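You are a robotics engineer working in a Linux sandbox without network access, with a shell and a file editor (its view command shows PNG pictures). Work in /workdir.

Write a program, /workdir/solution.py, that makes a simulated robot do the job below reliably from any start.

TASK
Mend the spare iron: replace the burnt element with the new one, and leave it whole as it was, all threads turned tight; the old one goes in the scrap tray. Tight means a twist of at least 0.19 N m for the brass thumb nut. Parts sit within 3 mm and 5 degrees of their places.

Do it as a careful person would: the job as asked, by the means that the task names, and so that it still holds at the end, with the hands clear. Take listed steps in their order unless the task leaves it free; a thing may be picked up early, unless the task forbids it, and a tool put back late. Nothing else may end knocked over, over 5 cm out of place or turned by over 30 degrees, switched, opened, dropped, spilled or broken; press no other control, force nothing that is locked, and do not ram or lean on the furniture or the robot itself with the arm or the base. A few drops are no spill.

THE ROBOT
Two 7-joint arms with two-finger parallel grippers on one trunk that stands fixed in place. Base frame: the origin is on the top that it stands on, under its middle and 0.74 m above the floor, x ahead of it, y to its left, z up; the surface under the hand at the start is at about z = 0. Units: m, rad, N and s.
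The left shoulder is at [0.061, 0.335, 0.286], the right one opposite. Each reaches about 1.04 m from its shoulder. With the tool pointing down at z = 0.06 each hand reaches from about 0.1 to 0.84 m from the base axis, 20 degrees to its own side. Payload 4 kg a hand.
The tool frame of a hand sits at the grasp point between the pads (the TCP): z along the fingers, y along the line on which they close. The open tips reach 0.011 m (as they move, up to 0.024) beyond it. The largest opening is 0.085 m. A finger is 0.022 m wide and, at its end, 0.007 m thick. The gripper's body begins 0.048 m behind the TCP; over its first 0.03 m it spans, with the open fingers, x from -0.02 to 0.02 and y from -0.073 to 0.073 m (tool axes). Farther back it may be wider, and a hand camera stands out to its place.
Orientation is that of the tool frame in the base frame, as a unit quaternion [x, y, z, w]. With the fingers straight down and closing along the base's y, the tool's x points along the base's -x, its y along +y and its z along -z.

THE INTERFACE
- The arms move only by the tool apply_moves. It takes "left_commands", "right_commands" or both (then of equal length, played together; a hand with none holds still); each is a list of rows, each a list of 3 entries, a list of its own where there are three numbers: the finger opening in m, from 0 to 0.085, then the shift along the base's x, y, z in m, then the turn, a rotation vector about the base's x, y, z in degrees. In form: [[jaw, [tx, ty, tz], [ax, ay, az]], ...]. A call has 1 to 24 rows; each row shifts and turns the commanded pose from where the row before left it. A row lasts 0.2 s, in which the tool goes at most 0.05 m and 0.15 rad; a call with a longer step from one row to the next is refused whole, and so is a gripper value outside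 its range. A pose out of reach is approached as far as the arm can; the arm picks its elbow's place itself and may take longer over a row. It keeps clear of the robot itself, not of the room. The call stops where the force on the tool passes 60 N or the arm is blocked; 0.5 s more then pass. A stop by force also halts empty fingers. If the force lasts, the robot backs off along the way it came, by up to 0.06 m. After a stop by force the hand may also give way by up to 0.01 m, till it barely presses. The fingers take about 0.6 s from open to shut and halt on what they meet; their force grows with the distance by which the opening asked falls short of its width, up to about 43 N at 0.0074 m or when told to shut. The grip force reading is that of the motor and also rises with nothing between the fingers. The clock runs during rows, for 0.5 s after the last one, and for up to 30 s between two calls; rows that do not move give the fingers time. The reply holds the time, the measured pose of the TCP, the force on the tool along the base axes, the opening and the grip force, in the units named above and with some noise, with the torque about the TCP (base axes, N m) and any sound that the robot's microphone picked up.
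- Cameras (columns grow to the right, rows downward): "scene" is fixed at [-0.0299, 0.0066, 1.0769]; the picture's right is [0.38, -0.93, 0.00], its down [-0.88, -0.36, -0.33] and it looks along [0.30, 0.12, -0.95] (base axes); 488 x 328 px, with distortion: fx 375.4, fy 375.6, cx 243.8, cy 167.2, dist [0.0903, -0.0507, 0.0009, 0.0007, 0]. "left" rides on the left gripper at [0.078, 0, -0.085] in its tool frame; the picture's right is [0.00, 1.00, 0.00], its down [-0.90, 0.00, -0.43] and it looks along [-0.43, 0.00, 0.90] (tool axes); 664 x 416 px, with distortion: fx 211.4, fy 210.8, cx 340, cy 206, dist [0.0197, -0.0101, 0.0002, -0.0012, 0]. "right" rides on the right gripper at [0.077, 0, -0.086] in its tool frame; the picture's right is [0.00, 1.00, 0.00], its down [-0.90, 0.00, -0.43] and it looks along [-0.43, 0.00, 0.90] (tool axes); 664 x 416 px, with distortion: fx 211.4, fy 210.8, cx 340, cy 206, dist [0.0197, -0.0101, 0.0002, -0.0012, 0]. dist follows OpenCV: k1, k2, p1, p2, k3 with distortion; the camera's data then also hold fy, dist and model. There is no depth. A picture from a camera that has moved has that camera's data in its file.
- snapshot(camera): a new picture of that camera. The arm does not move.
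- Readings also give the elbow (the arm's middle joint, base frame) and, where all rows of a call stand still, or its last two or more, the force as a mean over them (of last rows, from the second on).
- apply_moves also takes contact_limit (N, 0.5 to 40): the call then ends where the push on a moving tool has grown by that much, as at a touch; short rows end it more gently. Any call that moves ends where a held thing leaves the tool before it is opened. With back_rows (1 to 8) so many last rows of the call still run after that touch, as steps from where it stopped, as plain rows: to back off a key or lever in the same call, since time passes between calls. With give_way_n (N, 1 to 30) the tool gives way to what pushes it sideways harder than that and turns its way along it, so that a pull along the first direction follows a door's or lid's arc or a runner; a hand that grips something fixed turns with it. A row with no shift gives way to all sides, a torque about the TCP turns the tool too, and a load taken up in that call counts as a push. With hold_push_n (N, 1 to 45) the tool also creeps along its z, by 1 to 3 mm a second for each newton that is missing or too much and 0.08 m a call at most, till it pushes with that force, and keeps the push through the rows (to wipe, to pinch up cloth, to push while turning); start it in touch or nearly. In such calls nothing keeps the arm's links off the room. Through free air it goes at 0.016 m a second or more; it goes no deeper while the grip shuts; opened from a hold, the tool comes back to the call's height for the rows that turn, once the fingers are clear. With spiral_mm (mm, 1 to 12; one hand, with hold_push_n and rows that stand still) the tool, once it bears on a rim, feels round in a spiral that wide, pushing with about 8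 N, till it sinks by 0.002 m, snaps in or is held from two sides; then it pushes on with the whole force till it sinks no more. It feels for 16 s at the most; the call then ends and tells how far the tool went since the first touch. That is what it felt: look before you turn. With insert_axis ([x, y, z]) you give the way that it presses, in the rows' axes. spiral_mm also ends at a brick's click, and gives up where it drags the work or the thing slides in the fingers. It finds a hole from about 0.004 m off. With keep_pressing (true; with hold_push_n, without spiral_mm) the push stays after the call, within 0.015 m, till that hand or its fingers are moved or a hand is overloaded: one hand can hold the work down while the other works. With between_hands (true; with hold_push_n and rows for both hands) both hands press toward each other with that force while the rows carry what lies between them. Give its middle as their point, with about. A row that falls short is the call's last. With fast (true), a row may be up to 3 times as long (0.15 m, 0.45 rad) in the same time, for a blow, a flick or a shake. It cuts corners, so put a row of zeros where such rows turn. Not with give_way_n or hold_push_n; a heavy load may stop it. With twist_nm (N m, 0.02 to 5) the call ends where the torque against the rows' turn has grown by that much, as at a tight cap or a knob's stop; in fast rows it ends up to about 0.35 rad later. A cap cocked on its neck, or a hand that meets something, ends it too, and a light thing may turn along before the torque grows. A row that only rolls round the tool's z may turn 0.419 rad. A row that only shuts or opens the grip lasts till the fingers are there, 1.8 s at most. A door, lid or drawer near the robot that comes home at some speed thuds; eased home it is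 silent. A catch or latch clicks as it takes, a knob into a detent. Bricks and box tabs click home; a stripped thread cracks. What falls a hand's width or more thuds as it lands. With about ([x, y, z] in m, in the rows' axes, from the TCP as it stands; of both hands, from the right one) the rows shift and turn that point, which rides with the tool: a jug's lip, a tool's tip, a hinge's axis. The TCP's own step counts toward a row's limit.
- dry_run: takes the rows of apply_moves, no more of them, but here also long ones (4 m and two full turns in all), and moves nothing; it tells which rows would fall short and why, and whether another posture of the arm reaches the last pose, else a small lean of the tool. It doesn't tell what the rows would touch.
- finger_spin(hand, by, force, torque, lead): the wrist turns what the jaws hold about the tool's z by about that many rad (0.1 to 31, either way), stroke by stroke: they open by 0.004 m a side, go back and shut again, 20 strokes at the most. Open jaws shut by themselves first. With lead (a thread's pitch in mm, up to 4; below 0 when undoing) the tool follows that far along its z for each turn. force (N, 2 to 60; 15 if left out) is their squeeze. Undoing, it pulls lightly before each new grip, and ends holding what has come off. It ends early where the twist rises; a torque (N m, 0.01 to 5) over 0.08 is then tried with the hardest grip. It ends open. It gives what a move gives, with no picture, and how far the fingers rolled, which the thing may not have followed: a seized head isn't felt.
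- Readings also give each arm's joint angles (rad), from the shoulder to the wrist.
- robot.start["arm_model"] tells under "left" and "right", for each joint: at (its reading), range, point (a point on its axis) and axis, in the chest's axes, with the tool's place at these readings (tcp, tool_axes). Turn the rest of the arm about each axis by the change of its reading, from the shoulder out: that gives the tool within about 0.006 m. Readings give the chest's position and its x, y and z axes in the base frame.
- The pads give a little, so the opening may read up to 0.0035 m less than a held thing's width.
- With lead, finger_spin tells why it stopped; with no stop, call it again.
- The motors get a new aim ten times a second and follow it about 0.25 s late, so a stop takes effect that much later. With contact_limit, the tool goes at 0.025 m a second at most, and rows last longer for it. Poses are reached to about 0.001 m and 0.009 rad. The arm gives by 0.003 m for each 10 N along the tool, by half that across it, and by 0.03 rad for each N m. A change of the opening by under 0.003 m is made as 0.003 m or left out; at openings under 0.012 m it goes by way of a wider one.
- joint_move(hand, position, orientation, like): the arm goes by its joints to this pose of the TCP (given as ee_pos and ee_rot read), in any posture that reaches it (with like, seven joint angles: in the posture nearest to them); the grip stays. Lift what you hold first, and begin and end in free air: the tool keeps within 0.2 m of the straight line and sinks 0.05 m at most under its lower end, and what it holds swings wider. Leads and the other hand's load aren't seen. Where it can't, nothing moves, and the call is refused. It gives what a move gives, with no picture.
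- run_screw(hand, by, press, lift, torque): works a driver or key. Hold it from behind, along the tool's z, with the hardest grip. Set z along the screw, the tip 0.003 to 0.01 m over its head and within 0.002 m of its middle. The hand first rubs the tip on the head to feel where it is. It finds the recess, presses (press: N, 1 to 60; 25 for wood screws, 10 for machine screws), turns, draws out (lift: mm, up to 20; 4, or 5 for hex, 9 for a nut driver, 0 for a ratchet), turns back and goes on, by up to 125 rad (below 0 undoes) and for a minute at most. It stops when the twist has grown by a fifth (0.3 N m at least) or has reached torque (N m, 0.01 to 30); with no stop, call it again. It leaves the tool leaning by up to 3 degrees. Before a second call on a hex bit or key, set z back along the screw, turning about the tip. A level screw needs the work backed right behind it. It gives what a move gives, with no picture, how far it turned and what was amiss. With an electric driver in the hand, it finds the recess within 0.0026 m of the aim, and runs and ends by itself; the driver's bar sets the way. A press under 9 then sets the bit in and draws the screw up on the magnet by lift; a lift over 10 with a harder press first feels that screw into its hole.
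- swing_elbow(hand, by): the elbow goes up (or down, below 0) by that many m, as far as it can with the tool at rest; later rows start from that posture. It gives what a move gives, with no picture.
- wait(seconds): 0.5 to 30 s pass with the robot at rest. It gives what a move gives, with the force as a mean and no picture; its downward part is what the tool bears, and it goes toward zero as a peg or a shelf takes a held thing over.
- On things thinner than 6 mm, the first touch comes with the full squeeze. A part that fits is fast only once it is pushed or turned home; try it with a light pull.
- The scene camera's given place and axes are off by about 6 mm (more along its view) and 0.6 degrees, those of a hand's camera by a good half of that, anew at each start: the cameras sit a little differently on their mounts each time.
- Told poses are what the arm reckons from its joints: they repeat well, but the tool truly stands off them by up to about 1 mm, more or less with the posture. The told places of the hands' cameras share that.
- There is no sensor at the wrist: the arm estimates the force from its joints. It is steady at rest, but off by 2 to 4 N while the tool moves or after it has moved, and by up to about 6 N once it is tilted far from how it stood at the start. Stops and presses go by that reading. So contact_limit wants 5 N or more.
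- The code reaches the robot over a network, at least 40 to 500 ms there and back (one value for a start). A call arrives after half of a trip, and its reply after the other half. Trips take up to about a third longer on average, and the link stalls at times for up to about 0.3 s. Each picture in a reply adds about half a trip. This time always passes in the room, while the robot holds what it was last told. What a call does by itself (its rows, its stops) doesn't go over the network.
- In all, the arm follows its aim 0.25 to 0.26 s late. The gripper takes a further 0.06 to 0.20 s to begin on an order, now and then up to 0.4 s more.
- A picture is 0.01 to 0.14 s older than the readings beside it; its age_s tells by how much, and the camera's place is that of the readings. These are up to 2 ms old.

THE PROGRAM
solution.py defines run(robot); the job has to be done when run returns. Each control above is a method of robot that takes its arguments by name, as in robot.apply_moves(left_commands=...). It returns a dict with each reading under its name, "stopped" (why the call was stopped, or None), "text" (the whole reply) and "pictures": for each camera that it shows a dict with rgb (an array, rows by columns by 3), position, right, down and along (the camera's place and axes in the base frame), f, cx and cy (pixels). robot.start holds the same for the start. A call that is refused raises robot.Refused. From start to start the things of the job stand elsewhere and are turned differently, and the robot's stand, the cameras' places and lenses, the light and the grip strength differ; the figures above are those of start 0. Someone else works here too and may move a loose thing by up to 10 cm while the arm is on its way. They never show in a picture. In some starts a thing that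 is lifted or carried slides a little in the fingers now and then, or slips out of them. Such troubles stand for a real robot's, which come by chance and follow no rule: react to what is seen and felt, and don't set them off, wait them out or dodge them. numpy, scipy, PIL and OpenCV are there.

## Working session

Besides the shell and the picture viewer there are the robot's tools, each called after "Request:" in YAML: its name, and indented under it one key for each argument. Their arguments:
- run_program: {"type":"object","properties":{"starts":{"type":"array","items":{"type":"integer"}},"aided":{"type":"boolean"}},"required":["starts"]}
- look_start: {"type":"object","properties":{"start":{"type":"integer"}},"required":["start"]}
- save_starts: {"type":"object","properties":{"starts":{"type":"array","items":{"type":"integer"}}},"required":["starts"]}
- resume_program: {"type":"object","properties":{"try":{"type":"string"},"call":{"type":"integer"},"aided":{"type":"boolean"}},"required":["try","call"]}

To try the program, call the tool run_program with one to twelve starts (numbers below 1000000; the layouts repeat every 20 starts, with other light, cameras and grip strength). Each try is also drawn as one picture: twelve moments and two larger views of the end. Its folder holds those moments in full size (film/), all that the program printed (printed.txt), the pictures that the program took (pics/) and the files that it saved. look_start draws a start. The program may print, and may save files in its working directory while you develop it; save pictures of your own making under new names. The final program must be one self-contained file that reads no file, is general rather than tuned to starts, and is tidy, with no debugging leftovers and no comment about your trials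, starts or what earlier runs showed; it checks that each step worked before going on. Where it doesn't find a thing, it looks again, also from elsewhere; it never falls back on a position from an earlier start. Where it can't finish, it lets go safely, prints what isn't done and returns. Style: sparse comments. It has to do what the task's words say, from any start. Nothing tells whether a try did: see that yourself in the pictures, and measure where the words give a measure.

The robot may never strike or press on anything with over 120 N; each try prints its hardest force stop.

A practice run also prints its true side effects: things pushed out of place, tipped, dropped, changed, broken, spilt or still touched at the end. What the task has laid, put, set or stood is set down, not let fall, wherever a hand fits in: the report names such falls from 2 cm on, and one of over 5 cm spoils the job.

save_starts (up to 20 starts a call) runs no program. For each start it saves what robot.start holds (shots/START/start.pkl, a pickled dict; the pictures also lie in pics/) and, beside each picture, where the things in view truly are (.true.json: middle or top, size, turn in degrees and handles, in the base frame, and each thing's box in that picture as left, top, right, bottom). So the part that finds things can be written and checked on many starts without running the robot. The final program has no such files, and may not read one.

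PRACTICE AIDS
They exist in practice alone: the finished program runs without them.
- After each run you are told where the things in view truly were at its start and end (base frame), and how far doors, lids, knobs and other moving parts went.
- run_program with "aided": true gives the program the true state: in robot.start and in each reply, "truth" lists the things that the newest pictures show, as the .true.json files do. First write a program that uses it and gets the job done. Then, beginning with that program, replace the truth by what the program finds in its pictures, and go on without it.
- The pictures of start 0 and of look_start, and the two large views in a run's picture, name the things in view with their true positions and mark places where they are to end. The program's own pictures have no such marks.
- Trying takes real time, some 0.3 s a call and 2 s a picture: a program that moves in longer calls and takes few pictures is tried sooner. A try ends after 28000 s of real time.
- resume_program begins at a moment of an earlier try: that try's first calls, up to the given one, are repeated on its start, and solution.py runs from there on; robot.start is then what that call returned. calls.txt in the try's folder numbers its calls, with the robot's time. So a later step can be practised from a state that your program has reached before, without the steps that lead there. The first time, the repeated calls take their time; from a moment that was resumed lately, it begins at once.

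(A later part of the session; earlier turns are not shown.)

```bash
cd /workdir; cat dev/lib.py dev/base.py dev/calall.py dev/bundle.py dev/mont.py
```

```text
import sys, glob, pickle, os
sys.path.insert(0, '/workdir/dev')
from tools import save, up, grid, load
for _f in sorted(glob.glob('/workdir/src/[a-e]_*.py')): exec(compile(open(_f).read(), _f, 'exec'))
np.set_printoptions(suppress=True, linewidth=200, precision=3)
def view(f, mount=np.zeros(6)):
    d = load(f); v = View(d['pic'], Pose(d['p'], d['R']), d['w'], mount); v.truth = d.get('truth'); v.name = f; return v
def draw(v, items=(), k=2, crop=None, mask=True, gam=1):
    im = up(v.rgb, k)
    if gam != 1: im = (255 * (im / 255.) ** gam).astype(np.uint8)
    if mask:
        cs, _ = cv2.findContours(up(v.mask, k), cv2.RETR_LIST, cv2.CHAIN_APPROX_SIMPLE); cv2.drawContours(im, cs, -1, (0, 255, 255), 1)
    for shape, pose in items:
        t = trace(v, shape, pose, 2); m = misses(v, shape, pose, t)
        for p, mm, w in zip(v.project(shape.seen_from(v, pose, t[0])[0]), m, t[3]):
            cv2.circle(im, tuple(int(round(c * 16)) for c in (p + .5) * k - .5), 14, (0, 255, 0) if abs(mm) < .7 and w > .3 else (255, 0, 0), -1, cv2.LINE_AA, 4)
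    if crop: im = im[crop[1] * k:crop[3] * k, crop[0] * k:crop[2] * k]
    im = np.ascontiguousarray(im); cv2.putText(im, v.name[-28:], (4, 14), 0, 0.5, (255, 255, 0), 1)
    return im
def tile(ims, cols, out='/workdir/v/a.png'):
    ims = list(ims)
    while len(ims) % cols: ims.append(ims[0] * 0)
    save(out, np.vstack([np.hstack(ims[i:i + cols]) for i in range(0, len(ims), cols)]))
def rect(v, pose, x0, x1, y0, y1, z, res=0.2, ticks=True, gam=0.8, side=False):
    a = np.arange(x0, x1, res) + res / 2; b = np.arange(y1, y0, -res) - res / 2
    X, Y = np.meshgrid(a, b)
    P = np.stack([X, np.full_like(X, z), Y] if side else [X, Y, np.full_like(X, z)], -1) * MM
    im = v.sample(v.rgb, v.project(pose.at(P)), cv2.INTER_CUBIC); im = (255 * (im / 255.) ** gam).astype(np.uint8)
    return grid(im, (x1 - x0) * MM, (y1 - y0) * MM, res * MM, (x0 + x1) / 2 * MM, (y0 + y1) / 2 * MM, 1, -1) if ticks else im
MOUNTS = pickle.load(open('/workdir/dev/mounts.pkl', 'rb'))
def V(run, name, key=None):
    f = glob.glob(f'/workdir/runs/{run}*/{name}.pkl')[0]
    return view(f, MOUNTS[key][0])
def tpose(v, name, back, z):
    t = [t for t in v.truth if name in t['name'] and 'foot_top_z' in t][0]
    return Pose([*t['centre'][:2], z], yaw=t['yaw']) @ Pose([-back * MM, 0, 0])
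import numpy as np, cv2, pickle
np.set_printoptions(suppress=True, linewidth=200)
from scipy.spatial.transform import Rotation as Rot

DOWN = np.array([[-1., 0, 0], [0, 1, 0], [0, 0, -1]])
Z = [0, 0, 0]
def Rz(a): return Rot.from_euler('z', a, degrees=True).as_matrix()
def Ry(a): return Rot.from_euler('y', a, degrees=True).as_matrix()
def Rx(a): return Rot.from_euler('x', a, degrees=True).as_matrix()
def Q(yaw, tilt=0): return Rz(yaw) @ Ry(tilt) @ DOWN

class Arm:
    def __init__(self, robot, side):
        self.robot, self.side = robot, side
        self.take(robot.start)
        self.jaw = min(0.085, self.width)
        self.cp, self.cR = self.p, self.R
    def take(self, r):
        s = self.side
        self.r = r
        self.p = np.array(r[s + '_ee_pos'], float)
        self.R = Rot.from_quat(r[s + '_ee_rot']).as_matrix()
        self.width = r[s + '_grip_width']
        self.force = np.array(r.get(s + '_mean force', r[s + '_wrist_force']), float)
        self.torque = np.array(r[s + '_ft_torque'], float)
        self.q = np.array(r[s + '_joint angles'], float)
        return r
    def rows(self, rows, **kw):
        r = self.take(self.robot.apply_moves(**{self.side + '_commands': rows}, **kw))
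        self.jaw = rows[-1][0]
        for j, d, a in rows:
            self.cp = self.cp + d
            self.cR = Rot.from_rotvec(a, degrees=True).as_matrix() @ self.cR
        if r['stopped'] or 'hold_push_n' in kw or 'give_way_n' in kw: self.cp, self.cR = self.p, self.R
        return r
    def go(self, p=None, R=None, jaw=None, step=0.045, still=0, **kw):
        p = self.cp if p is None else np.array(p, float)
        R = self.cR if R is None else R
        if jaw is not None: self.jaw = jaw
        d = p - self.cp
        rv = Rot.from_matrix(R @ self.cR.T).as_rotvec()
        n = int(max(1, np.ceil(np.linalg.norm(d) / step), np.ceil(np.linalg.norm(rv) / 0.145)))
        rows = [[self.jaw, (d / n).tolist(), np.degrees(rv / n).tolist()]] * n + [[self.jaw, Z, Z]] * still
        for i in range(0, len(rows), 24):
            r = self.rows(rows[i:i + 24], **kw)
            if r['stopped']: break
        return r
    def by(self, d, **kw): return self.go(self.cp + d, **kw)
    def grip(self, jaw): return self.rows([[jaw, Z, Z]])
    def show(self, tag=''):
        e = Rot.from_matrix(self.R @ DOWN.T).as_rotvec(degrees=True)
        yaw = np.degrees(np.arctan2(-self.R[0, 1], self.R[1, 1]))
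        print(tag, self.side[0], 't', self.r['time'], 'p', self.p.round(4), 'err', ((self.p - self.cp) * 1000).round(1), 'yaw %.2f' % yaw, 'z', np.degrees(self.R[:2, 2]).round(2), 'w', self.width, 'gf', self.r[self.side + '_finger_force'], 'F', self.force, 'T', self.torque, 'q', self.q.round(2), self.r['stopped'] or '', {k: v for k, v in self.r.items() if not k.startswith(('left', 'right', 'chest', 'text', 'truth', 'pictures', 'time', 'stopped'))} or '')
    def snap(self, name=None, cam=None):
        r = self.robot.snapshot(camera=cam or self.side)
        pic = r['pictures'][cam or self.side]
        if name:
            pickle.dump({'pic': pic, 'p': self.p, 'R': self.R, 'truth': r.get('truth'), 'w': self.width, 'q': self.q}, open(name + '.pkl', 'wb'))
        self.truth = r.get('truth')
        return pic
    def fine(self, p, R, n=3, show=False):
        for _ in range(n):
            dR = R @ self.R.T
            self.go(self.cp + np.array(p) - self.p, dR @ self.cR)
            if show: self.show('fine')
            if np.linalg.norm(self.p - p) < 0.0003: break
    def spin(self, **kw):
        r = self.take(self.robot.finger_spin(hand=self.side, **kw))
        self.jaw = min(0.085, self.width)
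        self.cp, self.cR = self.p, self.R
        return r

def truth(r, *names):
    for t in (r if isinstance(r, list) else r.get('truth', [])):
        if 'foot_top_z' in t and (not names or any(n in t['name'] for n in names)): print('   T', t['name'], t['centre'], t['size'], t['yaw'], t['tilt'], t['foot_top_z'])

SH = {'left': np.array([0.06, 0.33, 0.286]), 'right': np.array([0.06, -0.33, 0.286])}
def wrist(side, p, R): return np.array(p) - 0.3095 * R[:, 2] - SH[side]
def yaw_of(R): return np.degrees(np.arctan2(-R[0, 1], R[1, 1]))
def twist(side, p, R):
    w = wrist(side, p, R)
    return (yaw_of(R) - np.degrees(np.arctan2(w[1], w[0]))) % 360 - 180
def travel(A, p, R, jaw=None, step=0.04, **kw):
    p = np.array(p, float)
    if jaw is not None: A.jaw = jaw
    az = lambda p, R: np.degrees(np.arctan2(*wrist(A.side, p, R)[1::-1]))
    now = twist(A.side, A.cp, A.cR)
    guess = np.degrees(A.q[6]) * (1 if A.side == 'right' else -1)
    now += 360 * round((guess - now) / 360)
    dy = twist(A.side, p, R) - now + az(p, R) - az(A.cp, A.cR)
    sw = Rot.from_matrix(Rz(-dy) @ R @ A.cR.T).as_rotvec()
    n = int(max(1, np.ceil(np.linalg.norm(p - A.cp) / step), np.ceil(np.hypot(np.radians(dy), np.linalg.norm(sw)) / 0.14)))
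    Rs = [Rz(dy * k / n) @ Rot.from_rotvec(sw * k / n).as_matrix() @ A.cR for k in range(n + 1)]
    ps = np.round((p - A.cp) * np.arange(n + 1)[:, None] / n, 4)
    rows = [[A.jaw, (ps[k + 1] - ps[k]).round(4).tolist(), Rot.from_matrix(Rs[k + 1] @ Rs[k].T).as_rotvec(degrees=True).tolist()] for k in range(n)]
    for i in range(0, n, 24):
        r = A.rows(rows[i:i + 24], **kw)
        if r['stopped']: break
    if np.linalg.norm(A.p - p) > 0.004:
        A.show('SHORT'); print([l for l in r['text'].split('\n') if not l.startswith(('left_', 'right_', 'chest', 'time'))]); A.cp, A.cR = A.p, A.R
    return r
def thing(lst, name):
    return [t for t in lst if name in t['name'] and 'foot_top_z' in t]
exec(open('dev/lib.py').read())
MAT = Shape(stroke(box(-150,150,-75,75), 8.2, step=5, sign=1, side=1), green=1)
def calib(files, mat):
    vs=[view(f) for f in files]; x=np.zeros(13)
    spread=np.array([5e-3]*3+[0.008]*3+[0.01,0.01,0.0004,0.001,0.001,0.05,0.2])
    def place(x):
        for v in vs: v.set_mount(x[:6])
        return Pose(mat.p+x[6:9], rot(x[9:12])@mat.R)
    for reach in (20,14,10,6,4,3,2,2):
        m=place(x); tr=[trace(v,MAT,m,reach) for v in vs]; w=np.concatenate([t[3] for t in tr])
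        def res(d):
            m=place(x+d); return np.concatenate([misses(v,MAT,m,t) for v,t in zip(vs,tr)])+(x+d)[12], w*4
        x=x+solve(res,13,(x,spread),reach/4)
    r=res(np.zeros(13))[0]
    print('mm',x[:3]*1e3,'deg',np.degrees(x[3:6]),'mat',x[6:9]*1e3,np.degrees(x[9:12]),'bias %.2f'%x[12],len(r),'mad %.3f'%np.median(abs(r)))
    return x[:6], place(x)
import json
out={}
Lf = [f'runs/003_start0/{n}.pkl' for n in ('top180','side0','side1','n1L')] + [f'runs/007_start0/{n}.pkl' for n in ('nutup2','cover0','cover1')] + [f'runs/009_start0/{n}.pkl' for n in ('c_pre','c_grip','c_away','c_table','p0','p1','p2','p3','p4')]+[f'runs/010_start0/{n}.pkl' for n in 'b0 b1 s0 s1 s2 s3'.split()]
Rf = [f'runs/002_start0/{n}.pkl' for n in ('iron0','iron1','iron2','el0','el1')] + [f'runs/003_start0/{n}.pkl' for n in ('n0','n1','n2','n3')] + ['runs/007_start0/nutup.pkl','runs/007_start0/nuttable.pkl']
m0=Pose([0.28,0.07,0],yaw=-90)
for k,f in (('0L',Lf),('0R',Rf)): a,b=calib(f,m0); out[k]=(a,b.p,b.R)
for st in (1,3,4,5,6,7,8):
    T=json.load(open(glob.glob(f'shots/{st}/pics/*scene.true.json')[0]))['things']
    c=[t for t in T if 'mat' in t['name']][0]['centre']
    for arm in 'LR':
        print(st,arm,end=' '); a,b=calib([f'runs/011_start{st}/{arm}{n}.pkl' for n in ('c0','c1','c2','_park')],Pose([c[0],c[1],0],yaw=-90)); out[f'{st}{arm}']=(a,b.p,b.R)
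pickle.dump(out,open('dev/mounts.pkl','wb'))
if 0: tile([draw(view(f,out[k][0]),k=1) for f,k in (('runs/011_start4/Rc0.pkl','4R'),('runs/011_start4/e_pre0.pkl','4R'),('runs/011_start4/e_held.pkl','4R'),('runs/010_start0/pl_up.pkl','0L'),('runs/013_start0/above.pkl','0L'),('runs/009_start0/c_up3.pkl','0L'))],3)
exec(open('/workdir/dev/lib.py').read())
def half_width(x, heel, widest, tip, half, taper, power):
    x = np.asarray(x, float)
    back = taper * (np.clip(widest - x, 0, None) / (widest - heel)) ** 2
    return half * (1 - back - (np.clip(x - widest, 0, None) / (tip - widest)) ** power)
def outline(*form, cut=0):
    x = np.linspace(form[0], form[2] - cut, 41); w = half_width(x, *form)
    return list(zip(x, -w))[:-1] + list(zip(x, w))[::-1]
def bundle(build, par, free, groups, reaches=(4, 3, 2, 2), plot=None):
    """groups: (views, pose, spread)"""
    par = dict(par); names = [n for n in par if n in free] if free else list(par)
    groups = [(vs, fit(vs, build(par), p, sp)[0], np.array(sp) * ([MM] * 3 + [np.pi / 180] * 3), p) for vs, p, sp in groups]
    n = len(names); x = np.zeros(n + 6 * len(groups))
    spread = np.concatenate([np.full(n, 3.0)] + [g[2] for g in groups])
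    base = np.concatenate([np.zeros(n)] + [np.r_[(g[3].inv() @ g[1]).p, rotvec((g[3].inv() @ g[1]).R)] for g in groups])
    def model(x):
        q = dict(par)
        for i, k in enumerate(names): q[k] = par[k] + x[i]
        return q, build(q), [g[1] @ Pose(x[n + 6 * i:n + 6 * i + 3], rot(x[n + 6 * i + 3:n + 6 * i + 6])) for i, g in enumerate(groups)]
    for reach in reaches:
        q, sh, poses = model(x)
        tr = [[trace(v, sh, p, reach) for v in g[0]] for g, p in zip(groups, poses)]
        w = np.concatenate([t[3] for ts in tr for t in ts])
        def res(d):
            q, sh, poses = model(x + d)
            return np.concatenate([misses(v, sh, p, t) for g, p, ts in zip(groups, poses, tr) for v, t in zip(g[0], ts)]), w
        x = x + solve(res, len(x), (x + base, spread), reach / 5)
    q, sh, poses = model(x)
    print({k: round(float(q[k]), 2) for k in q})
    for g, p in zip(groups, poses):
        d = g[3].inv() @ p; s = ''
        for v in g[0]:
            t = trace(v, sh, p, 2); m = misses(v, sh, p, t); s += ' %s %d %.2f|' % (os.path.basename(v.name)[:-4], len(m), np.median(abs(m)) if len(m) else 0)
        print('  d', (d.p * 1e3).round(2), np.degrees(rotvec(d.R)).round(2), s)
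    return q, sh, poses
def resid_mm(groups, sh, poses, idx, bins):
    out = [[] for _ in bins[1:]]
    for g, p in zip(groups, poses):
        for v in g[0]:
            t = trace(v, sh, p, 2); m = misses(v, sh, p, t)
            P = sh.points[t[0]]; N = np.cross(sh.tangents[t[0]], UP)
            k = np.sum((v.project(p.at(P + N * 1e-4)) - v.project(p.at(P))) * t[2], 1) / 0.1
            for i, mm, kk, w, pp in zip(t[0], m, k, t[3], P):
                b = np.searchsorted(bins, pp[0] * 1e3) - 1
                if i in idx and w > .5 and 0 <= b < len(out): out[b].append(-mm / kk)
    print('   outward', [round(float(np.median(o)), 2) if o else None for o in out])
import sys; sys.path.insert(0,'dev')
from tools import *
def mont(files, out, cols=2, k=1):
    ims=[]
    for f in files:
        d=load(f); im=np.ascontiguousarray(d['pic']['rgb'] if 'pic' in d else d['rgb']).copy()
        if k!=1: im=up(im,k)
        cv2.putText(im,f.replace('runs/','').replace('.pkl',''),(4,14),0,0.5,(255,255,0),1); ims.append(im)
    while len(ims)%cols: ims.append(ims[0]*0)
    save(out,np.vstack([np.hstack(ims[i:i+cols]) for i in range(0,len(ims),cols)]))
if __name__=='__main__':
    mont(sys.argv[3:],sys.argv[1],int(sys.argv[2]))
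```

View /workdir/start0/pics/000_scene.png

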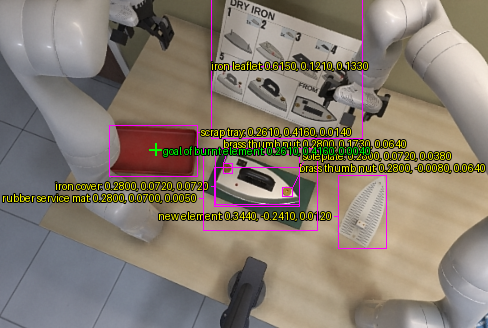

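```bash
cd /workdir; ls runs/010_start0 runs/009_start0 runs/011_start1 runs/007_start0 shots/1 shots/1/pics; cat dev/tools.py; cat shots/1/pics/*scene.true.json | head -150; ls v
```

```text
runs/007_start0:
calls.txt
cover0.pkl
cover1.pkl
film
film.png
nuttable.pkl
nutup.pkl
nutup2.pkl
pics
printed.txt
solution.py

runs/009_start0:
c_away.pkl
c_grip.pkl
c_pre.pkl
c_table.pkl
c_up0.pkl
c_up3.pkl
calls.txt
film
film.png
p0.pkl
p1.pkl
p2.pkl
p3.pkl
p4.pkl
pics
printed.txt
solution.py

runs/010_start0:
b0.pkl
b1.pkl
b_grip.pkl
b_pre.pkl
b_side.pkl
b_tray.pkl
b_up.pkl
calls.txt
cv0.pkl
cv1.pkl
cv2.pkl
cv3.pkl
film
film.png
ne0.pkl
ne1.pkl
ne2.pkl
ne3.pkl
pics
pl_grip.pkl
pl_hover.pkl
pl_pre.pkl
pl_side.pkl
pl_table.pkl
pl_table2.pkl
pl_up.pkl
printed.txt
s0.pkl
s1.pkl
s2.pkl
s3.pkl
solution.py

runs/011_start1:
L_park.pkl
Lc0.pkl
Lc1.pkl
Lc2.pkl
R_park.pkl
Rc0.pkl
Rc1.pkl
Rc2.pkl
calls.txt
e_end.pkl
e_held.pkl
e_pre0.pkl
film
film.png
pics
printed.txt
solution.py

shots/1:
pics
start.pkl

shots/1/pics:
000_left.json
000_left.png
000_left.true.json
000_right.json
000_right.png
000_right.true.json
000_scene.json
000_scene.png
000_scene.true.json
import numpy as np, cv2, pickle
def project(pic, P):
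    P = np.asarray(P, float)
    d = P - pic['position']
    z = d @ pic['along']
    x, y = d @ pic['right'] / z, d @ pic['down'] / z
    k1, k2, p1, p2, k3 = pic['dist']
    r2 = x * x + y * y
    k = 1 + r2 * (k1 + r2 * (k2 + r2 * k3))
    u = pic['f'] * (x * k + 2 * p1 * x * y + p2 * (r2 + 2 * x * x)) + pic['cx']
    v = pic['fy'] * (y * k + p1 * (r2 + 2 * y * y) + 2 * p2 * x * y) + pic['cy']
    bad = (z < 1e-3) | (r2 > 4.5)
    return np.stack([np.where(bad, -1e4, u), np.where(bad, -1e4, v)], -1)
def rect(pic, o, ex, ey, w, h, res):
    a = (np.arange(int(w / res)) + .5) * res - w / 2
    b = (np.arange(int(h / res)) + .5) * res - h / 2
    P = np.array(o) + a[None, :, None] * np.array(ex) + b[:, None, None] * np.array(ey)
    uv = project(pic, P).astype(np.float32)
    return cv2.remap(pic['rgb'], uv[..., 0], uv[..., 1], cv2.INTER_CUBIC)
def load(f): return pickle.load(open(f, 'rb'))
def save(f, im): cv2.imwrite(f, np.ascontiguousarray(im[:, :, ::-1]) if im.ndim == 3 else im)
def up(im, k): return cv2.resize(im, None, fx=k, fy=k, interpolation=cv2.INTER_CUBIC)
def grid(im, w, h, res, oa=0, ob=0, sa=1, sb=1, step=0.01, col=(0,255,255)):
    """ticks; the picture's columns run along sa*a, rows along sb*b, centre (oa, ob)"""
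    im = im.copy(); ov = im.copy()
    H, W = im.shape[:2]
    for k in range(int(np.ceil((oa - w / 2) / step)), int((oa + w / 2) / step) + 1):
        u = int(round((sa * (k * step - oa) + w / 2) / res - .5))
        cv2.line(ov, (u, 0), (u, H), col, 1); cv2.putText(im, '%d' % round(k * step * 1000), (u + 1, 12), 0, 0.38, (255, 255, 0), 1); cv2.putText(ov, '%d' % round(k * step * 1000), (u + 1, 12), 0, 0.38, (255, 255, 0), 1)
    for k in range(int(np.ceil((ob - h / 2) / step)), int((ob + h / 2) / step) + 1):
        v = int(round((sb * (k * step - ob) + h / 2) / res - .5))
        cv2.line(ov, (0, v), (W, v), col, 1); cv2.putText(im, '%d' % round(k * step * 1000), (1, v - 1), 0, 0.38, (255, 255, 0), 1); cv2.putText(ov, '%d' % round(k * step * 1000), (1, v - 1), 0, 0.38, (255, 255, 0), 1)
    return cv2.addWeighted(im, 0.75, ov, 0.25, 0)
{"time_s": 0.0, "things": [{"name": "new element", "centre": [0.312, -0.454, 0.012], "size": [0.222, 0.095, 0.024], "yaw": -21.0, "tilt": 0, "foot_top_z": [0.0, 0.024], "box": [343, 170, 389, 240]}, {"name": "iron cover", "centre": [0.28, -0.128, 0.072], "size": [0.243, 0.111, 0.1], "yaw": -90.0, "tilt": 0, "foot_top_z": [0.022, 0.122], "box": [209, 177, 298, 219]}, {"name": "brass thumb nut", "centre": [0.28, -0.027, 0.064], "size": [0.025, 0.025, 0.014], "yaw": -90.0, "tilt": 0, "foot_top_z": [0.057, 0.071], "box": [213, 187, 222, 196]}, {"name": "brass thumb nut", "centre": [0.28, -0.208, 0.064], "size": [0.025, 0.025, 0.014], "yaw": -90.0, "tilt": 0, "foot_top_z": [0.057, 0.071], "box": [280, 192, 290, 203]}, {"name": "scrap tray", "top": [0.295, 0.229, 0.004], "size": [0.264, 0.139], "yaw": -107.0}, {"name": "iron leaflet", "centre": [0.63, -0.148, 0.133], "size": [0.42, 0.193, 0.265], "yaw": -91.0, "tilt": 0, "foot_top_z": [0.0, 0.265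], "box": [198, 15, 361, 131]}, {"name": "rubber service mat", "centre": [0.28, -0.13, 0.005], "size": [0.3, 0.15, 0.009], "yaw": -90.0, "tilt": 0, "foot_top_z": [0.0, 0.009], "box": [198, 173, 310, 234]}, {"name": "soleplate", "centre": [0.28, -0.128, 0.038], "size": [0.247, 0.115, 0.058], "yaw": -90.0, "tilt": 0, "foot_top_z": [0.009, 0.067], "box": [208, 179, 299, 220]}]}a.png
b.png
leaf0.png
leaf1.png
leaf2.png
leaf3.png
leaf4.png
leaf5.png
leaf6.png
leafraw.png
scenes_a.png
scenes_b.png
```

```bash
cd /workdir; python dev/mont.py v/a.png 3 runs/011_start4/{R_park,Rc0,Rc1,Rc2,e_pre0,e_held}.pkl runs/010_start0/{pl_pre,b_pre,s0}.pkl; python dev/mont.py v/b.png 3 runs/009_start0/{c_pre,c_grip,c_up3,c_table}.pkl runs/010_start0/{pl_grip,pl_hover,pl_table,b_up,b_tray}.pkl
```

```text
(no output)
```

View /workdir/v/a.png

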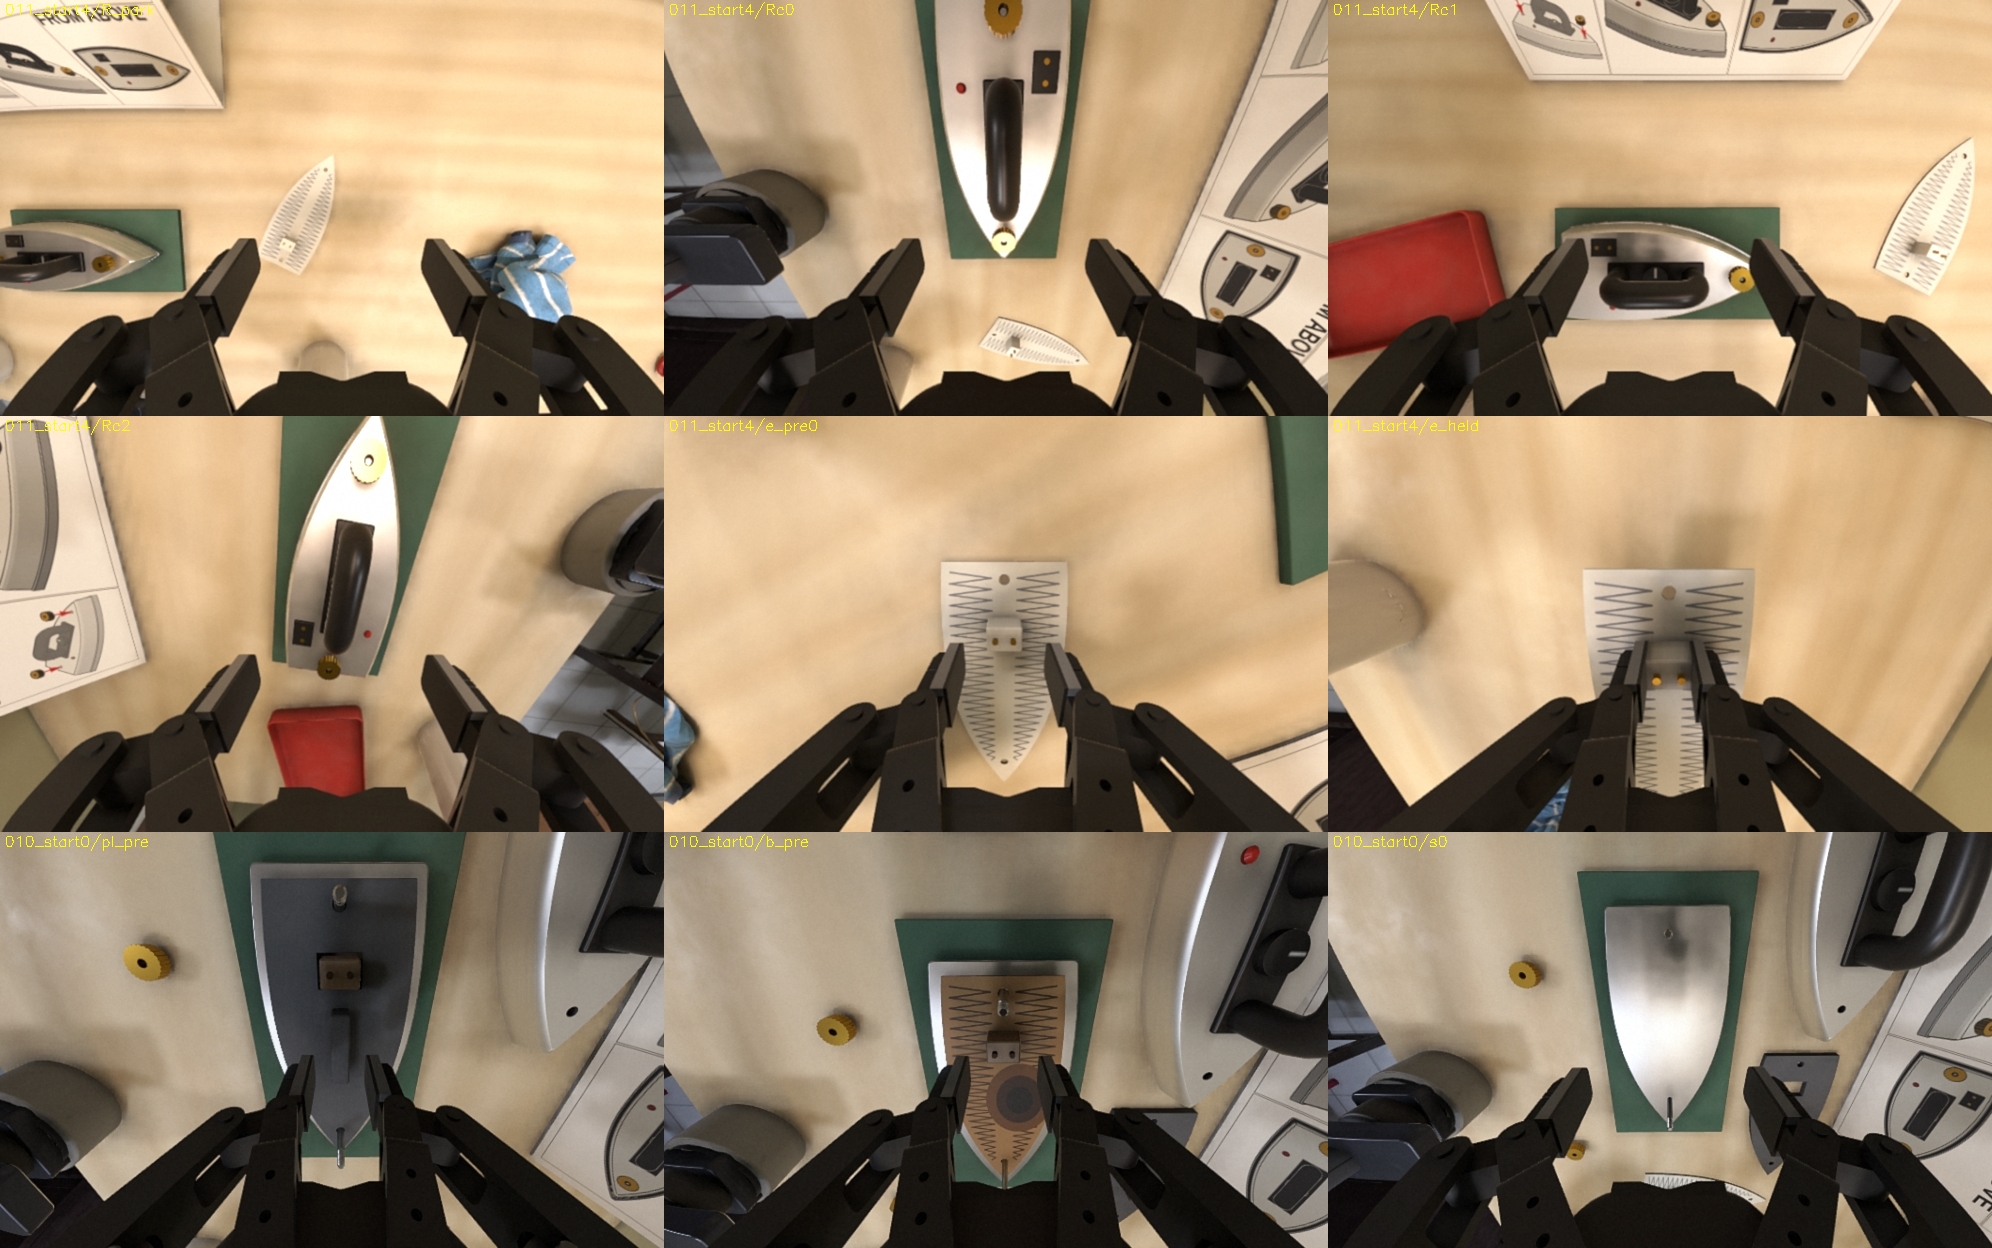

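View /workdir/v/b.png

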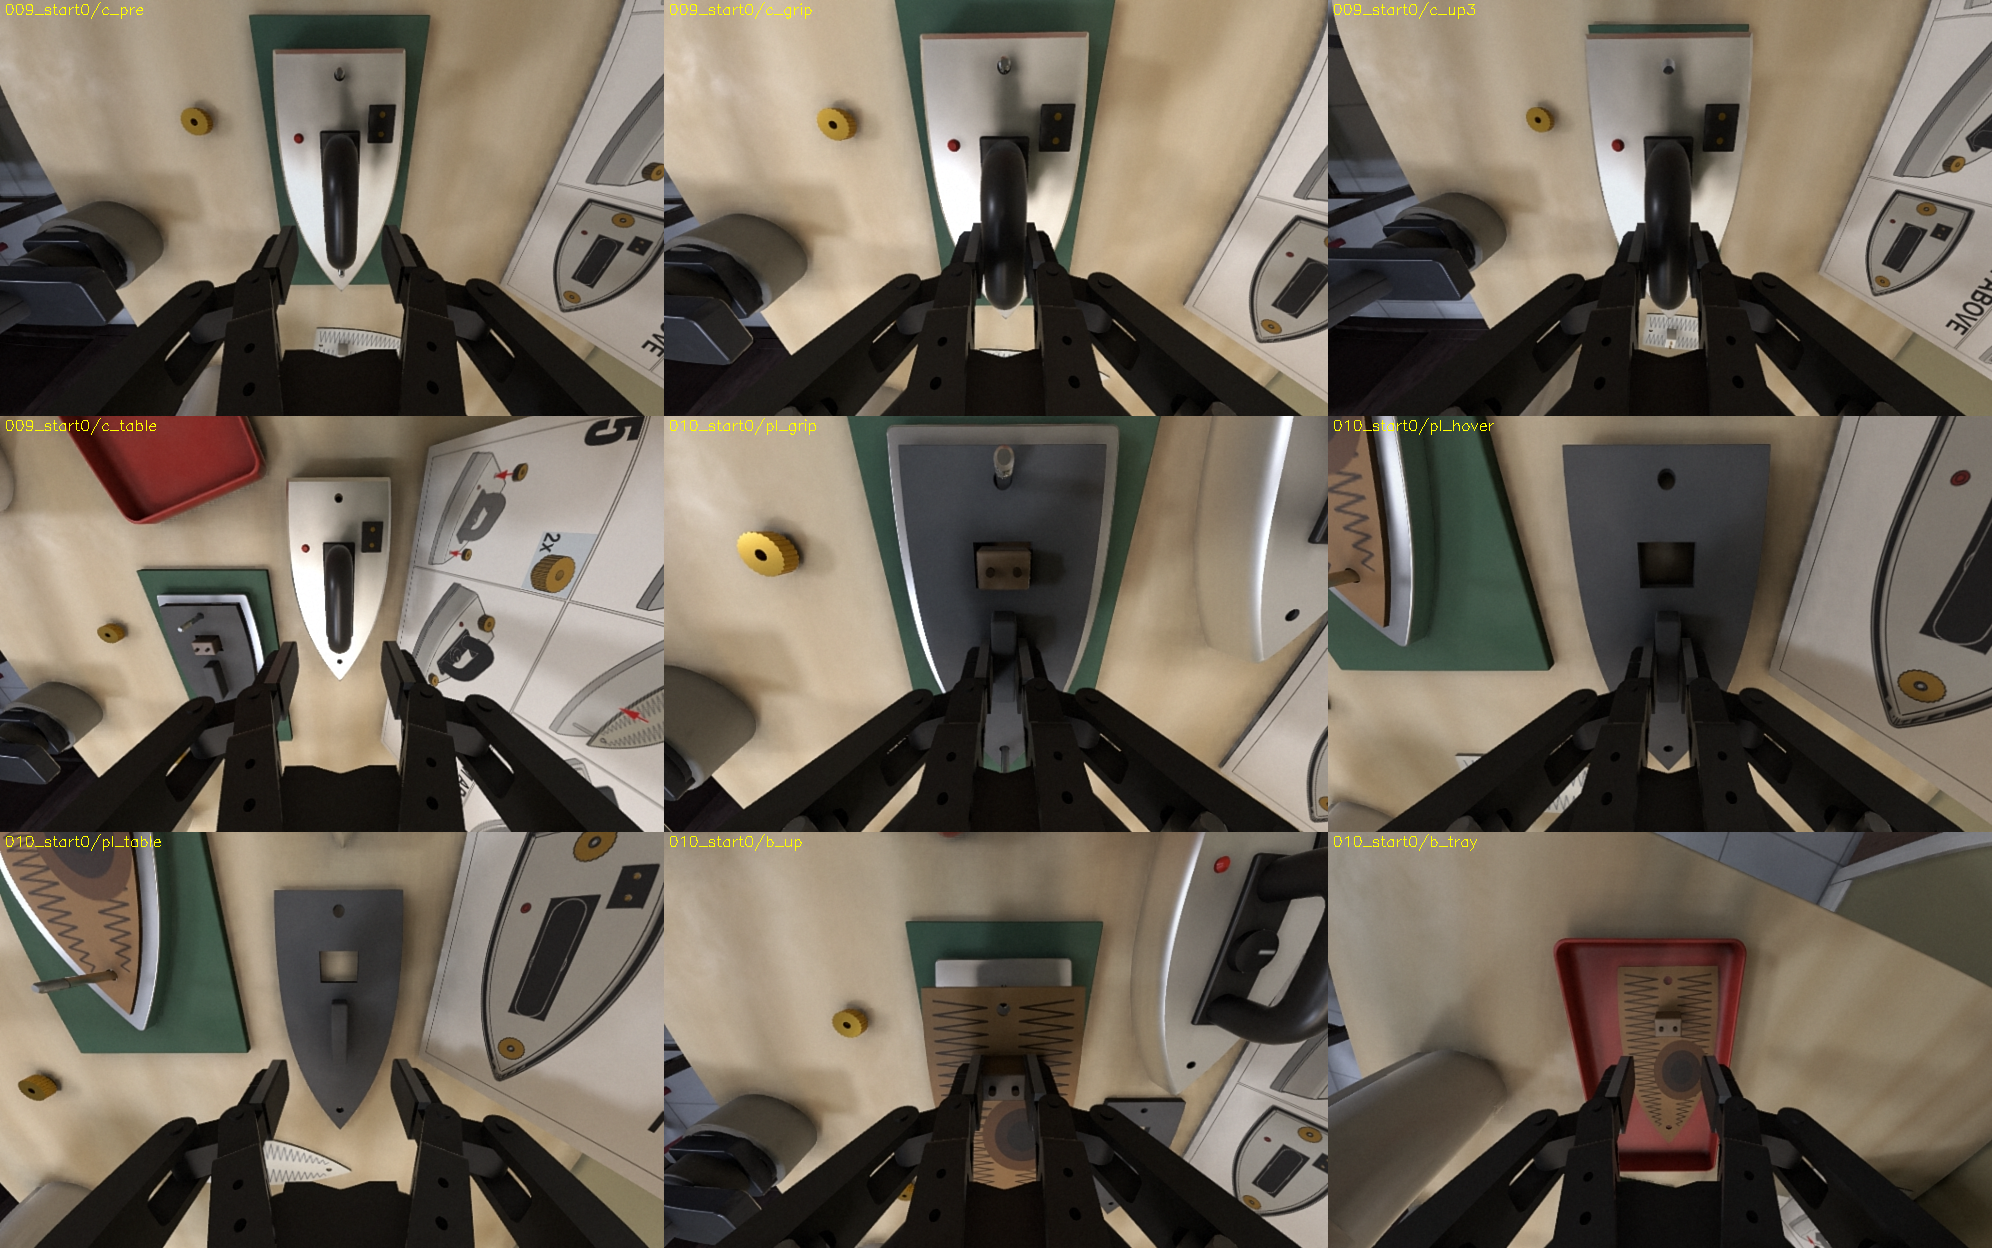

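View /workdir/v/leaf0.png

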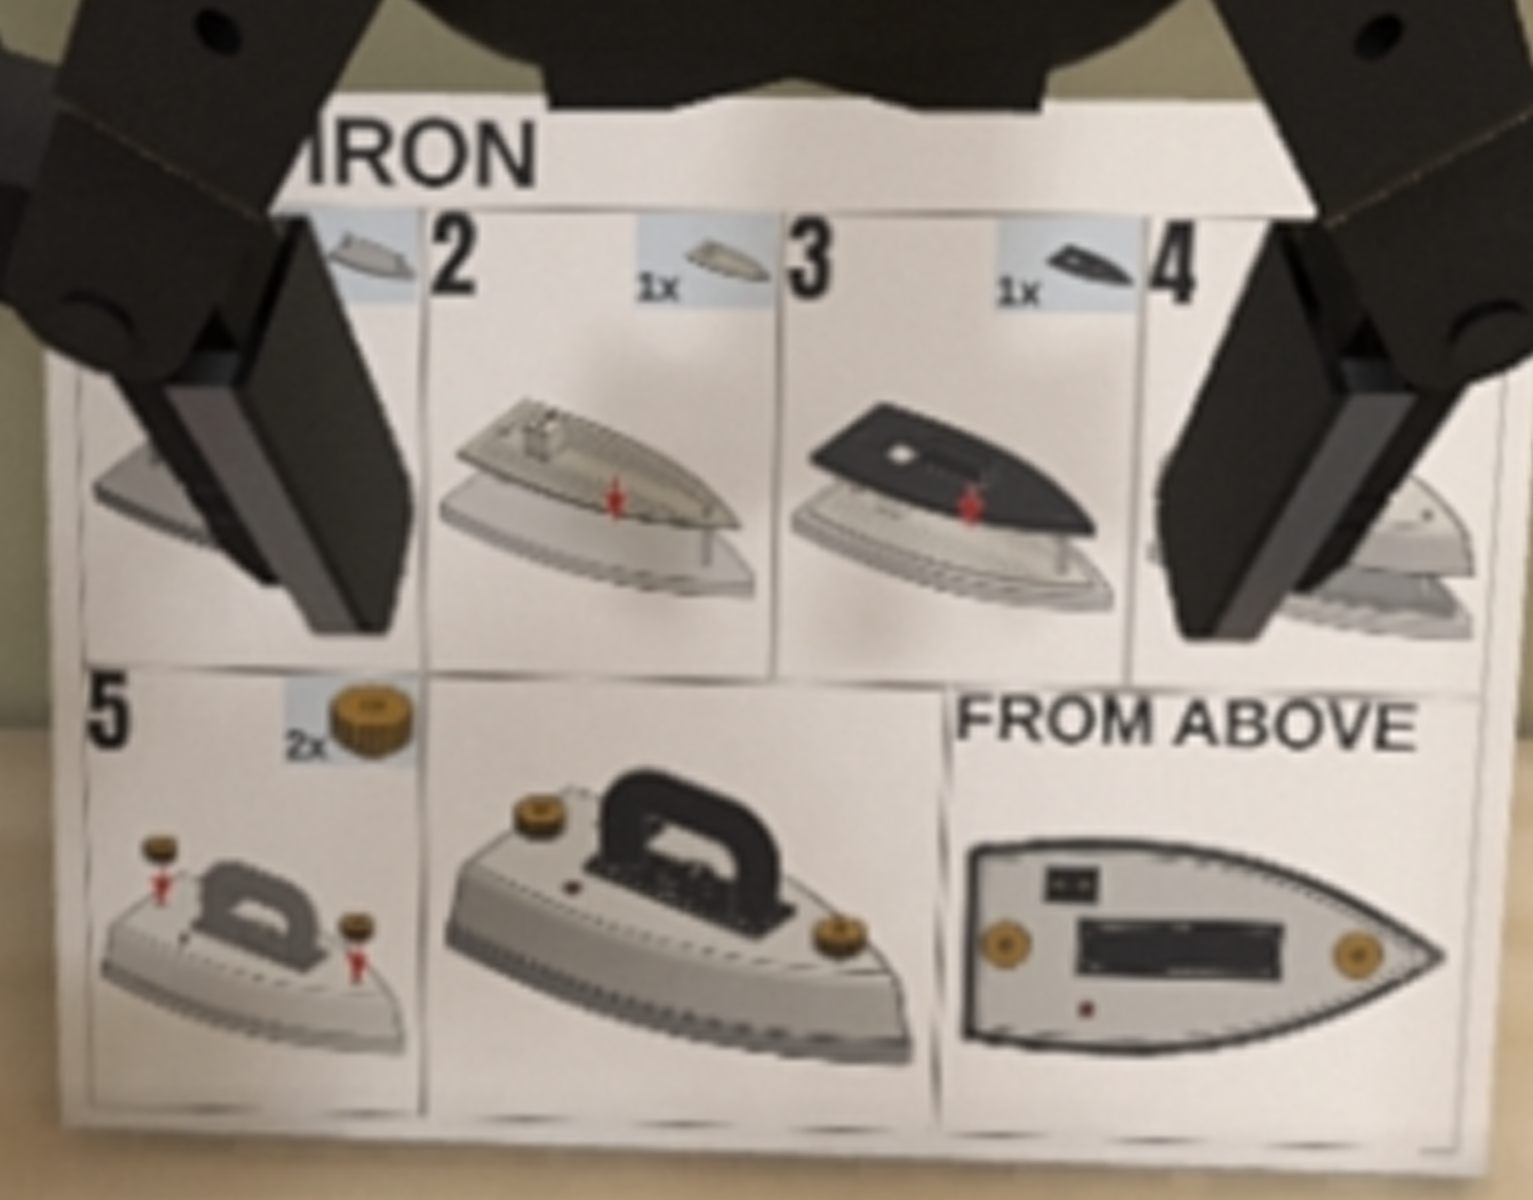

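```bash
cd /workdir; sed -n '/^def run/,$p' runs/011_start4/solution.py; cat runs/011_start4/printed.txt | cut -c1-260 | head -40; sed -n '/^def thing/,$p' runs/007_start0/solution.py
```

```text
def run(robot):
    L, R = Arm(robot, 'left'), Arm(robot, 'right')
    T = robot.start['truth']
    mat = np.array(thing(T, 'mat')[0]['centre']); mat[2] = 0
    travel(L, [0.36, 0.40, 0.30], Q(-180, 10)); L.snap('L_park'); L.show()
    for k, (d, yaw, tilt) in enumerate([([0.0, -0.02, 0.17], -90, 0), ([0.05, 0, 0.19], -180, 25), ([0.0, 0.03, 0.17], -260, 0)]):
        travel(R, mat + d, Q(yaw, tilt)); R.snap('Rc%d' % k); R.show()
    travel(R, [0.36, -0.36, 0.28], Q(-180, 20)); R.snap('R_park'); R.show()
    for k, (d, yaw, tilt) in enumerate([([0.0, -0.02, 0.17], -90, 0), ([0.05, 0, 0.19], -180, 25), ([0.0, 0.03, 0.17], -270, 0)]):
        travel(L, mat + d, Q(yaw, tilt)); L.snap('Lc%d' % k); L.show()
    travel(L, [0.36, 0.40, 0.30], Q(-180, 10))
    for tries in range(3):
        e = thing(R.truth, 'new el')[0]; truth([e])
        a = np.radians(e['yaw']); ax = np.array([np.cos(a), np.sin(a), 0])
        b = np.array(e['centre']) - 0.0635 * ax; b[2] = 0.004
        for tilt in (0, 5, 10, 15, 20, 25, 30):
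            O = Q(e['yaw'], tilt); p = b - 0.024 * O[:, 2] + [0, 0, 0.011 * np.sin(np.radians(tilt))]
            if np.linalg.norm(wrist('right', p, O)) > 0.255: break
        print('tilt', tilt, 'twist', twist('right', p, O))
        travel(R, p + [0, 0, 0.12], O, jaw=0.045); truth(R.r, 'new el')
        travel(R, p + [0, 0, 0.04], O); R.snap('e_pre%d' % tries); R.show(); truth(R.truth, 'new el')
        e2 = thing(R.truth, 'new el')[0]
        if np.linalg.norm(np.array(e2['centre']) - e['centre']) > 0.003: continue
        travel(R, p, O, contact_limit=8); R.show(); truth(R.r, 'new el')
        R.grip(0.0); R.show()
        break
    def log(tag):
        e = thing(R.r['truth'], 'new el')
        R.show(tag)
        if e: print('     rel', (R.R.T @ (np.array(e[0]['centre']) - R.p) * 1000).round(1), round(e[0]['yaw'] - yaw_of(R.R), 1), e[0]['tilt'], e[0]['centre'])
    log('gripped')
    travel(R, p + [0, 0, 0.02], O); log('lift')
    for k in range(4):
        travel(R, p + [0.05, 0, 0.06], O); log('a')
        if R.width < 0.01: break
        travel(R, [mat[0] + 0.08, -0.33, 0.13], Q(-90, tilt)); log('b')
        if k == 0: R.snap('e_held')
        if R.width < 0.01: break
    R.snap('e_end')
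    if R.width > 0.01:
        travel(R, p + [0, 0, 0.1], O); travel(R, p + [0, 0, 0.01], O); travel(R, p - [0, 0, 0.003], O, contact_limit=6); R.grip(0.045)
    R.by([0, 0, 0.08])
 l t 5.2 p [0.36   0.3994 0.3002] err [-0.  -0.6  0.2] yaw -179.89 z [10.16  0.01] w 0.0853 gf 0.1 F [ 1.2 -1.   0.9] T [0.25 0.16 0.04] q [ 0.8  -0.22  0.89  2.02  0.18  1.09  0.03]  
 r t 8.3 p [0.28   0.0494 0.1695] err [-0.  -0.6 -0.5] yaw -90.32 z [ 0.32 -0.16] w 0.0853 gf 0.1 F [ 0.3  1.4 -0.9] T [-0.23  0.16  0.08] q [ 1.    0.46 -0.08  1.74  0.05  0.94  0.48]  
 r t 11.5 p [0.3295 0.0695 0.1906] err [-0.5 -0.5  0.6] yaw 179.80 z [24.28  0.06] w 0.0853 gf 0.1 F [-0.4  0.3 -0.5] T [-0.14 -0.09 -0.07] q [ 1.66  0.48  0.6   1.83  0.2   0.73 -1.27]  
 r t 14.4 p [0.2803 0.1    0.17  ] err [0.3 0.  0. ] yaw 99.82 z [0.16 0.01] w 0.0853 gf 0.0 F [-0.5  0.1  0.1] T [0.04 0.1  0.14] q [ 1.55  0.62  0.73  1.61 -0.45  1.09 -2.1 ]  
 r t 17.7 p [ 0.3593 -0.3603  0.2794] err [-0.7 -0.3 -0.6] yaw 179.77 z [19.52 -0.04] w 0.0853 gf 0.1 F [-0.4  1.2  0.2] T [-0.23  0.08 -0.1 ] q [ 1.37 -0.6   0.88  2.22  0.71  1.09 -0.78]  
 l t 21.1 p [0.2802 0.0491 0.1692] err [ 0.2 -0.9 -0.8] yaw -89.84 z [-0.    0.32] w 0.0853 gf 0.1 F [ 0.6  0.5 -1. ] T [-0.08  0.21 -0.04] q [ 1.15  0.3   0.31  2.01 -0.12  0.85 -2.35]  
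 l t 24.2 p [0.3297 0.0696 0.19  ] err [-0.3 -0.4 -0. ] yaw 179.95 z [24.28 -0.22] w 0.0853 gf 0.1 F [-0.2  0.2 -0.3] T [-0.08 -0.07 -0.06] q [ 1.21  0.19  0.15  2.2   0.63  0.63 -1.56]  
 l t 27.6 p [0.2801 0.0999 0.1703] err [ 0.1 -0.1  0.3] yaw 89.84 z [ 0.16 -0.  ] w 0.0853 gf 0.0 F [ 0.6 -1.   1.2] T [ 0.28  0.14 -0.1 ] q [ 0.3   0.28 -0.61  2.1   0.22  0.83  0.53]  
   T new element [0.352, -0.299, 0.012] [0.222, 0.095, 0.024] -27.0 0 [0.0, 0.024]
tilt 5 twist 142.88206042926873
   T new element [0.352, -0.299, 0.012] [0.222, 0.095, 0.024] -27.0 0 [0.0, 0.024]
 r t 36.7 p [ 0.2971 -0.2712  0.0687] err [-0.2 -0.1 -0.2] yaw -26.84 z [-4.46  2.01] w 0.0452 gf 0.0 F [0.7 0.7 1.1] T [-0.22  0.11  0.15] q [ 2.44 -1.4   1.33  2.44  1.2   1.55  0.92]  
   T new element [0.352, -0.299, 0.012] [0.222, 0.095, 0.024] -27.0 0 [0.0, 0.024]
 r t 39.0 p [ 0.2967 -0.2714  0.0288] err [-0.6 -0.3 -0.1] yaw -26.98 z [-4.44  2.12] w 0.0452 gf 0.1 F [ 0.7  2.1 -0.6] T [-0.42  0.11  0.25] q [ 2.45 -1.5   1.44  2.47  1.35  1.55  0.88]  
   T new element [0.352, -0.299, 0.012] [0.222, 0.095, 0.024] -27.0 0 [0.0, 0.024]
 r t 40.2 p [ 0.2967 -0.2714  0.0289] err [-0.6 -0.3  0. ] yaw -26.95 z [-4.35  1.98] w 0.024 gf 44.0 F [ 0.78  2.07 -0.48] T [-0.37  0.16  0.26] q [ 2.45 -1.5   1.43  2.47  1.35  1.55  0.88]  
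gripped r t 40.2 p [ 0.2967 -0.2714  0.0289] err [-0.6 -0.3  0. ] yaw -26.95 z [-4.35  1.98] w 0.024 gf 44.0 F [ 0.78  2.07 -0.48] T [-0.37  0.16  0.26] q [ 2.45 -1.5   1.43  2.47  1.35  1.55  0.88]  
     rel [-63.    0.5  11.7] -0.0 0 [0.352, -0.299, 0.012]
lift r t 41.0 p [ 0.2971 -0.2714  0.0493] err [-0.2 -0.3  0.4] yaw -26.95 z [-4.46  2.01] w 0.024 gf 44.0 F [ 1.5  0.6 -2.4] T [-0.2   0.28  0.11] q [ 2.44 -1.45  1.38  2.46  1.28  1.54  0.9 ]  
     rel [-62.9   0.4  14. ] -0.0 2 [0.352, -0.299, 0.03]
a r t 42.0 p [ 0.347  -0.2712  0.0895] err [-0.3 -0.1  0.6] yaw -26.95 z [-4.57  2.04] w 0.024 gf 44.4 F [ 0.1  1.5 -1.3] T [-0.35  0.2   0.  ] q [ 2.42 -1.4   1.31  2.26  1.19  1.62  1.08]  
     rel [-63.1   0.2  14. ] -0.1 2 [0.402, -0.299, 0.07]
b r t 44.3 p [ 0.3597 -0.3302  0.1306] err [-0.3 -0.2  0.6] yaw -89.77 z [0.23 5.1 ] w 0.024 gf 44.4 F [ 0.8  2.4 -2. ] T [-0.43  0.13 -0.06] q [ 2.12 -1.22  1.28  2.26  1.1   1.47  0.29]  
     rel [-63.3  -0.   14. ] -0.2 2 [0.36, -0.392, 0.111]
a r t 46.6 p [ 0.3469 -0.2708  0.089 ] err [-0.4  0.3  0.1] yaw -26.99 z [-4.52  2.26] w 0.024 gf 43.9 F [ 0.2  1.  -1. ] T [0.1  0.08 0.16] q [ 2.42 -1.4   1.3   2.27  1.19  1.62  1.08]  
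     rel [-63.4  -0.1  14.5] -0.0 2 [0.402, -0.299, 0.069]
b r t 48.8 p [ 0.3596 -0.33    0.1304] err [-0.4 -0.   0.4] yaw -89.92 z [-0.    5.34] w 0.024 gf 43.8 F [ 0.   1.6 -2.4] T [-0.39  0.07  0.06] q [ 2.12 -1.22  1.29  2.26  1.09  1.46  0.3 ]  
     rel [-63.6   0.3  14.5] -0.1 2 [0.36, -0.392, 0.11]
a r t 51.0 p [ 0.3472 -0.2708  0.0891] err [-0.1  0.3  0.2] yaw -27.10 z [-4.52  2.27] w 0.024 gf 43.6 F [ 0.5  1.1 -0.9] T [-0.15  0.11  0.13] q [ 2.42 -1.41  1.3   2.26  1.19  1.63  1.08]  
     rel [-63.2  -0.1  14.6] 0.1 2 [0.402, -0.299, 0.069]
b r t 53.2 p [ 0.3595 -0.3304  0.13  ] err [-0.5 -0.4  0. ] yaw -89.91 z [-0.17  5.18] w 0.024 gf 44.2 F [ 0.5  0.8 -1.9] T [-0.04  0.23  0.12] q [ 2.12 -1.22  1.29  2.26  1.09  1.47  0.3 ]  
     rel [-63.2   0.5  14.3] -0.1 2 [0.36, -0.392, 0.11]
a r t 55.4 p [ 0.347  -0.2711  0.0891] err [-0.3 -0.   0.2] yaw -26.85 z [-4.27  2.31] w 0.024 gf 43.8 F [ 0.5  0.9 -2.2] T [-0.1   0.11  0.14] q [ 2.42 -1.4   1.3   2.27  1.19  1.62  1.08]  
     rel [-63.2  -0.1  14.8] -0.1 2 [0.402, -0.299, 0.069]
b r t 57.6 p [ 0.3594 -0.3306  0.1303] err [-0.6 -0.6  0.3] yaw -89.91 z [-0.25  5.1 ] w 0.024 gf 44.1 F [ 0.5  1.2 -1.6] T [-0.32  0.2   0.15] q [ 2.12 -1.22  1.29  2.25  1.09  1.47  0.3 ]  
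     rel [-62.9   0.6  13.8] -0.1 2 [0.36, -0.392, 0.111]
```

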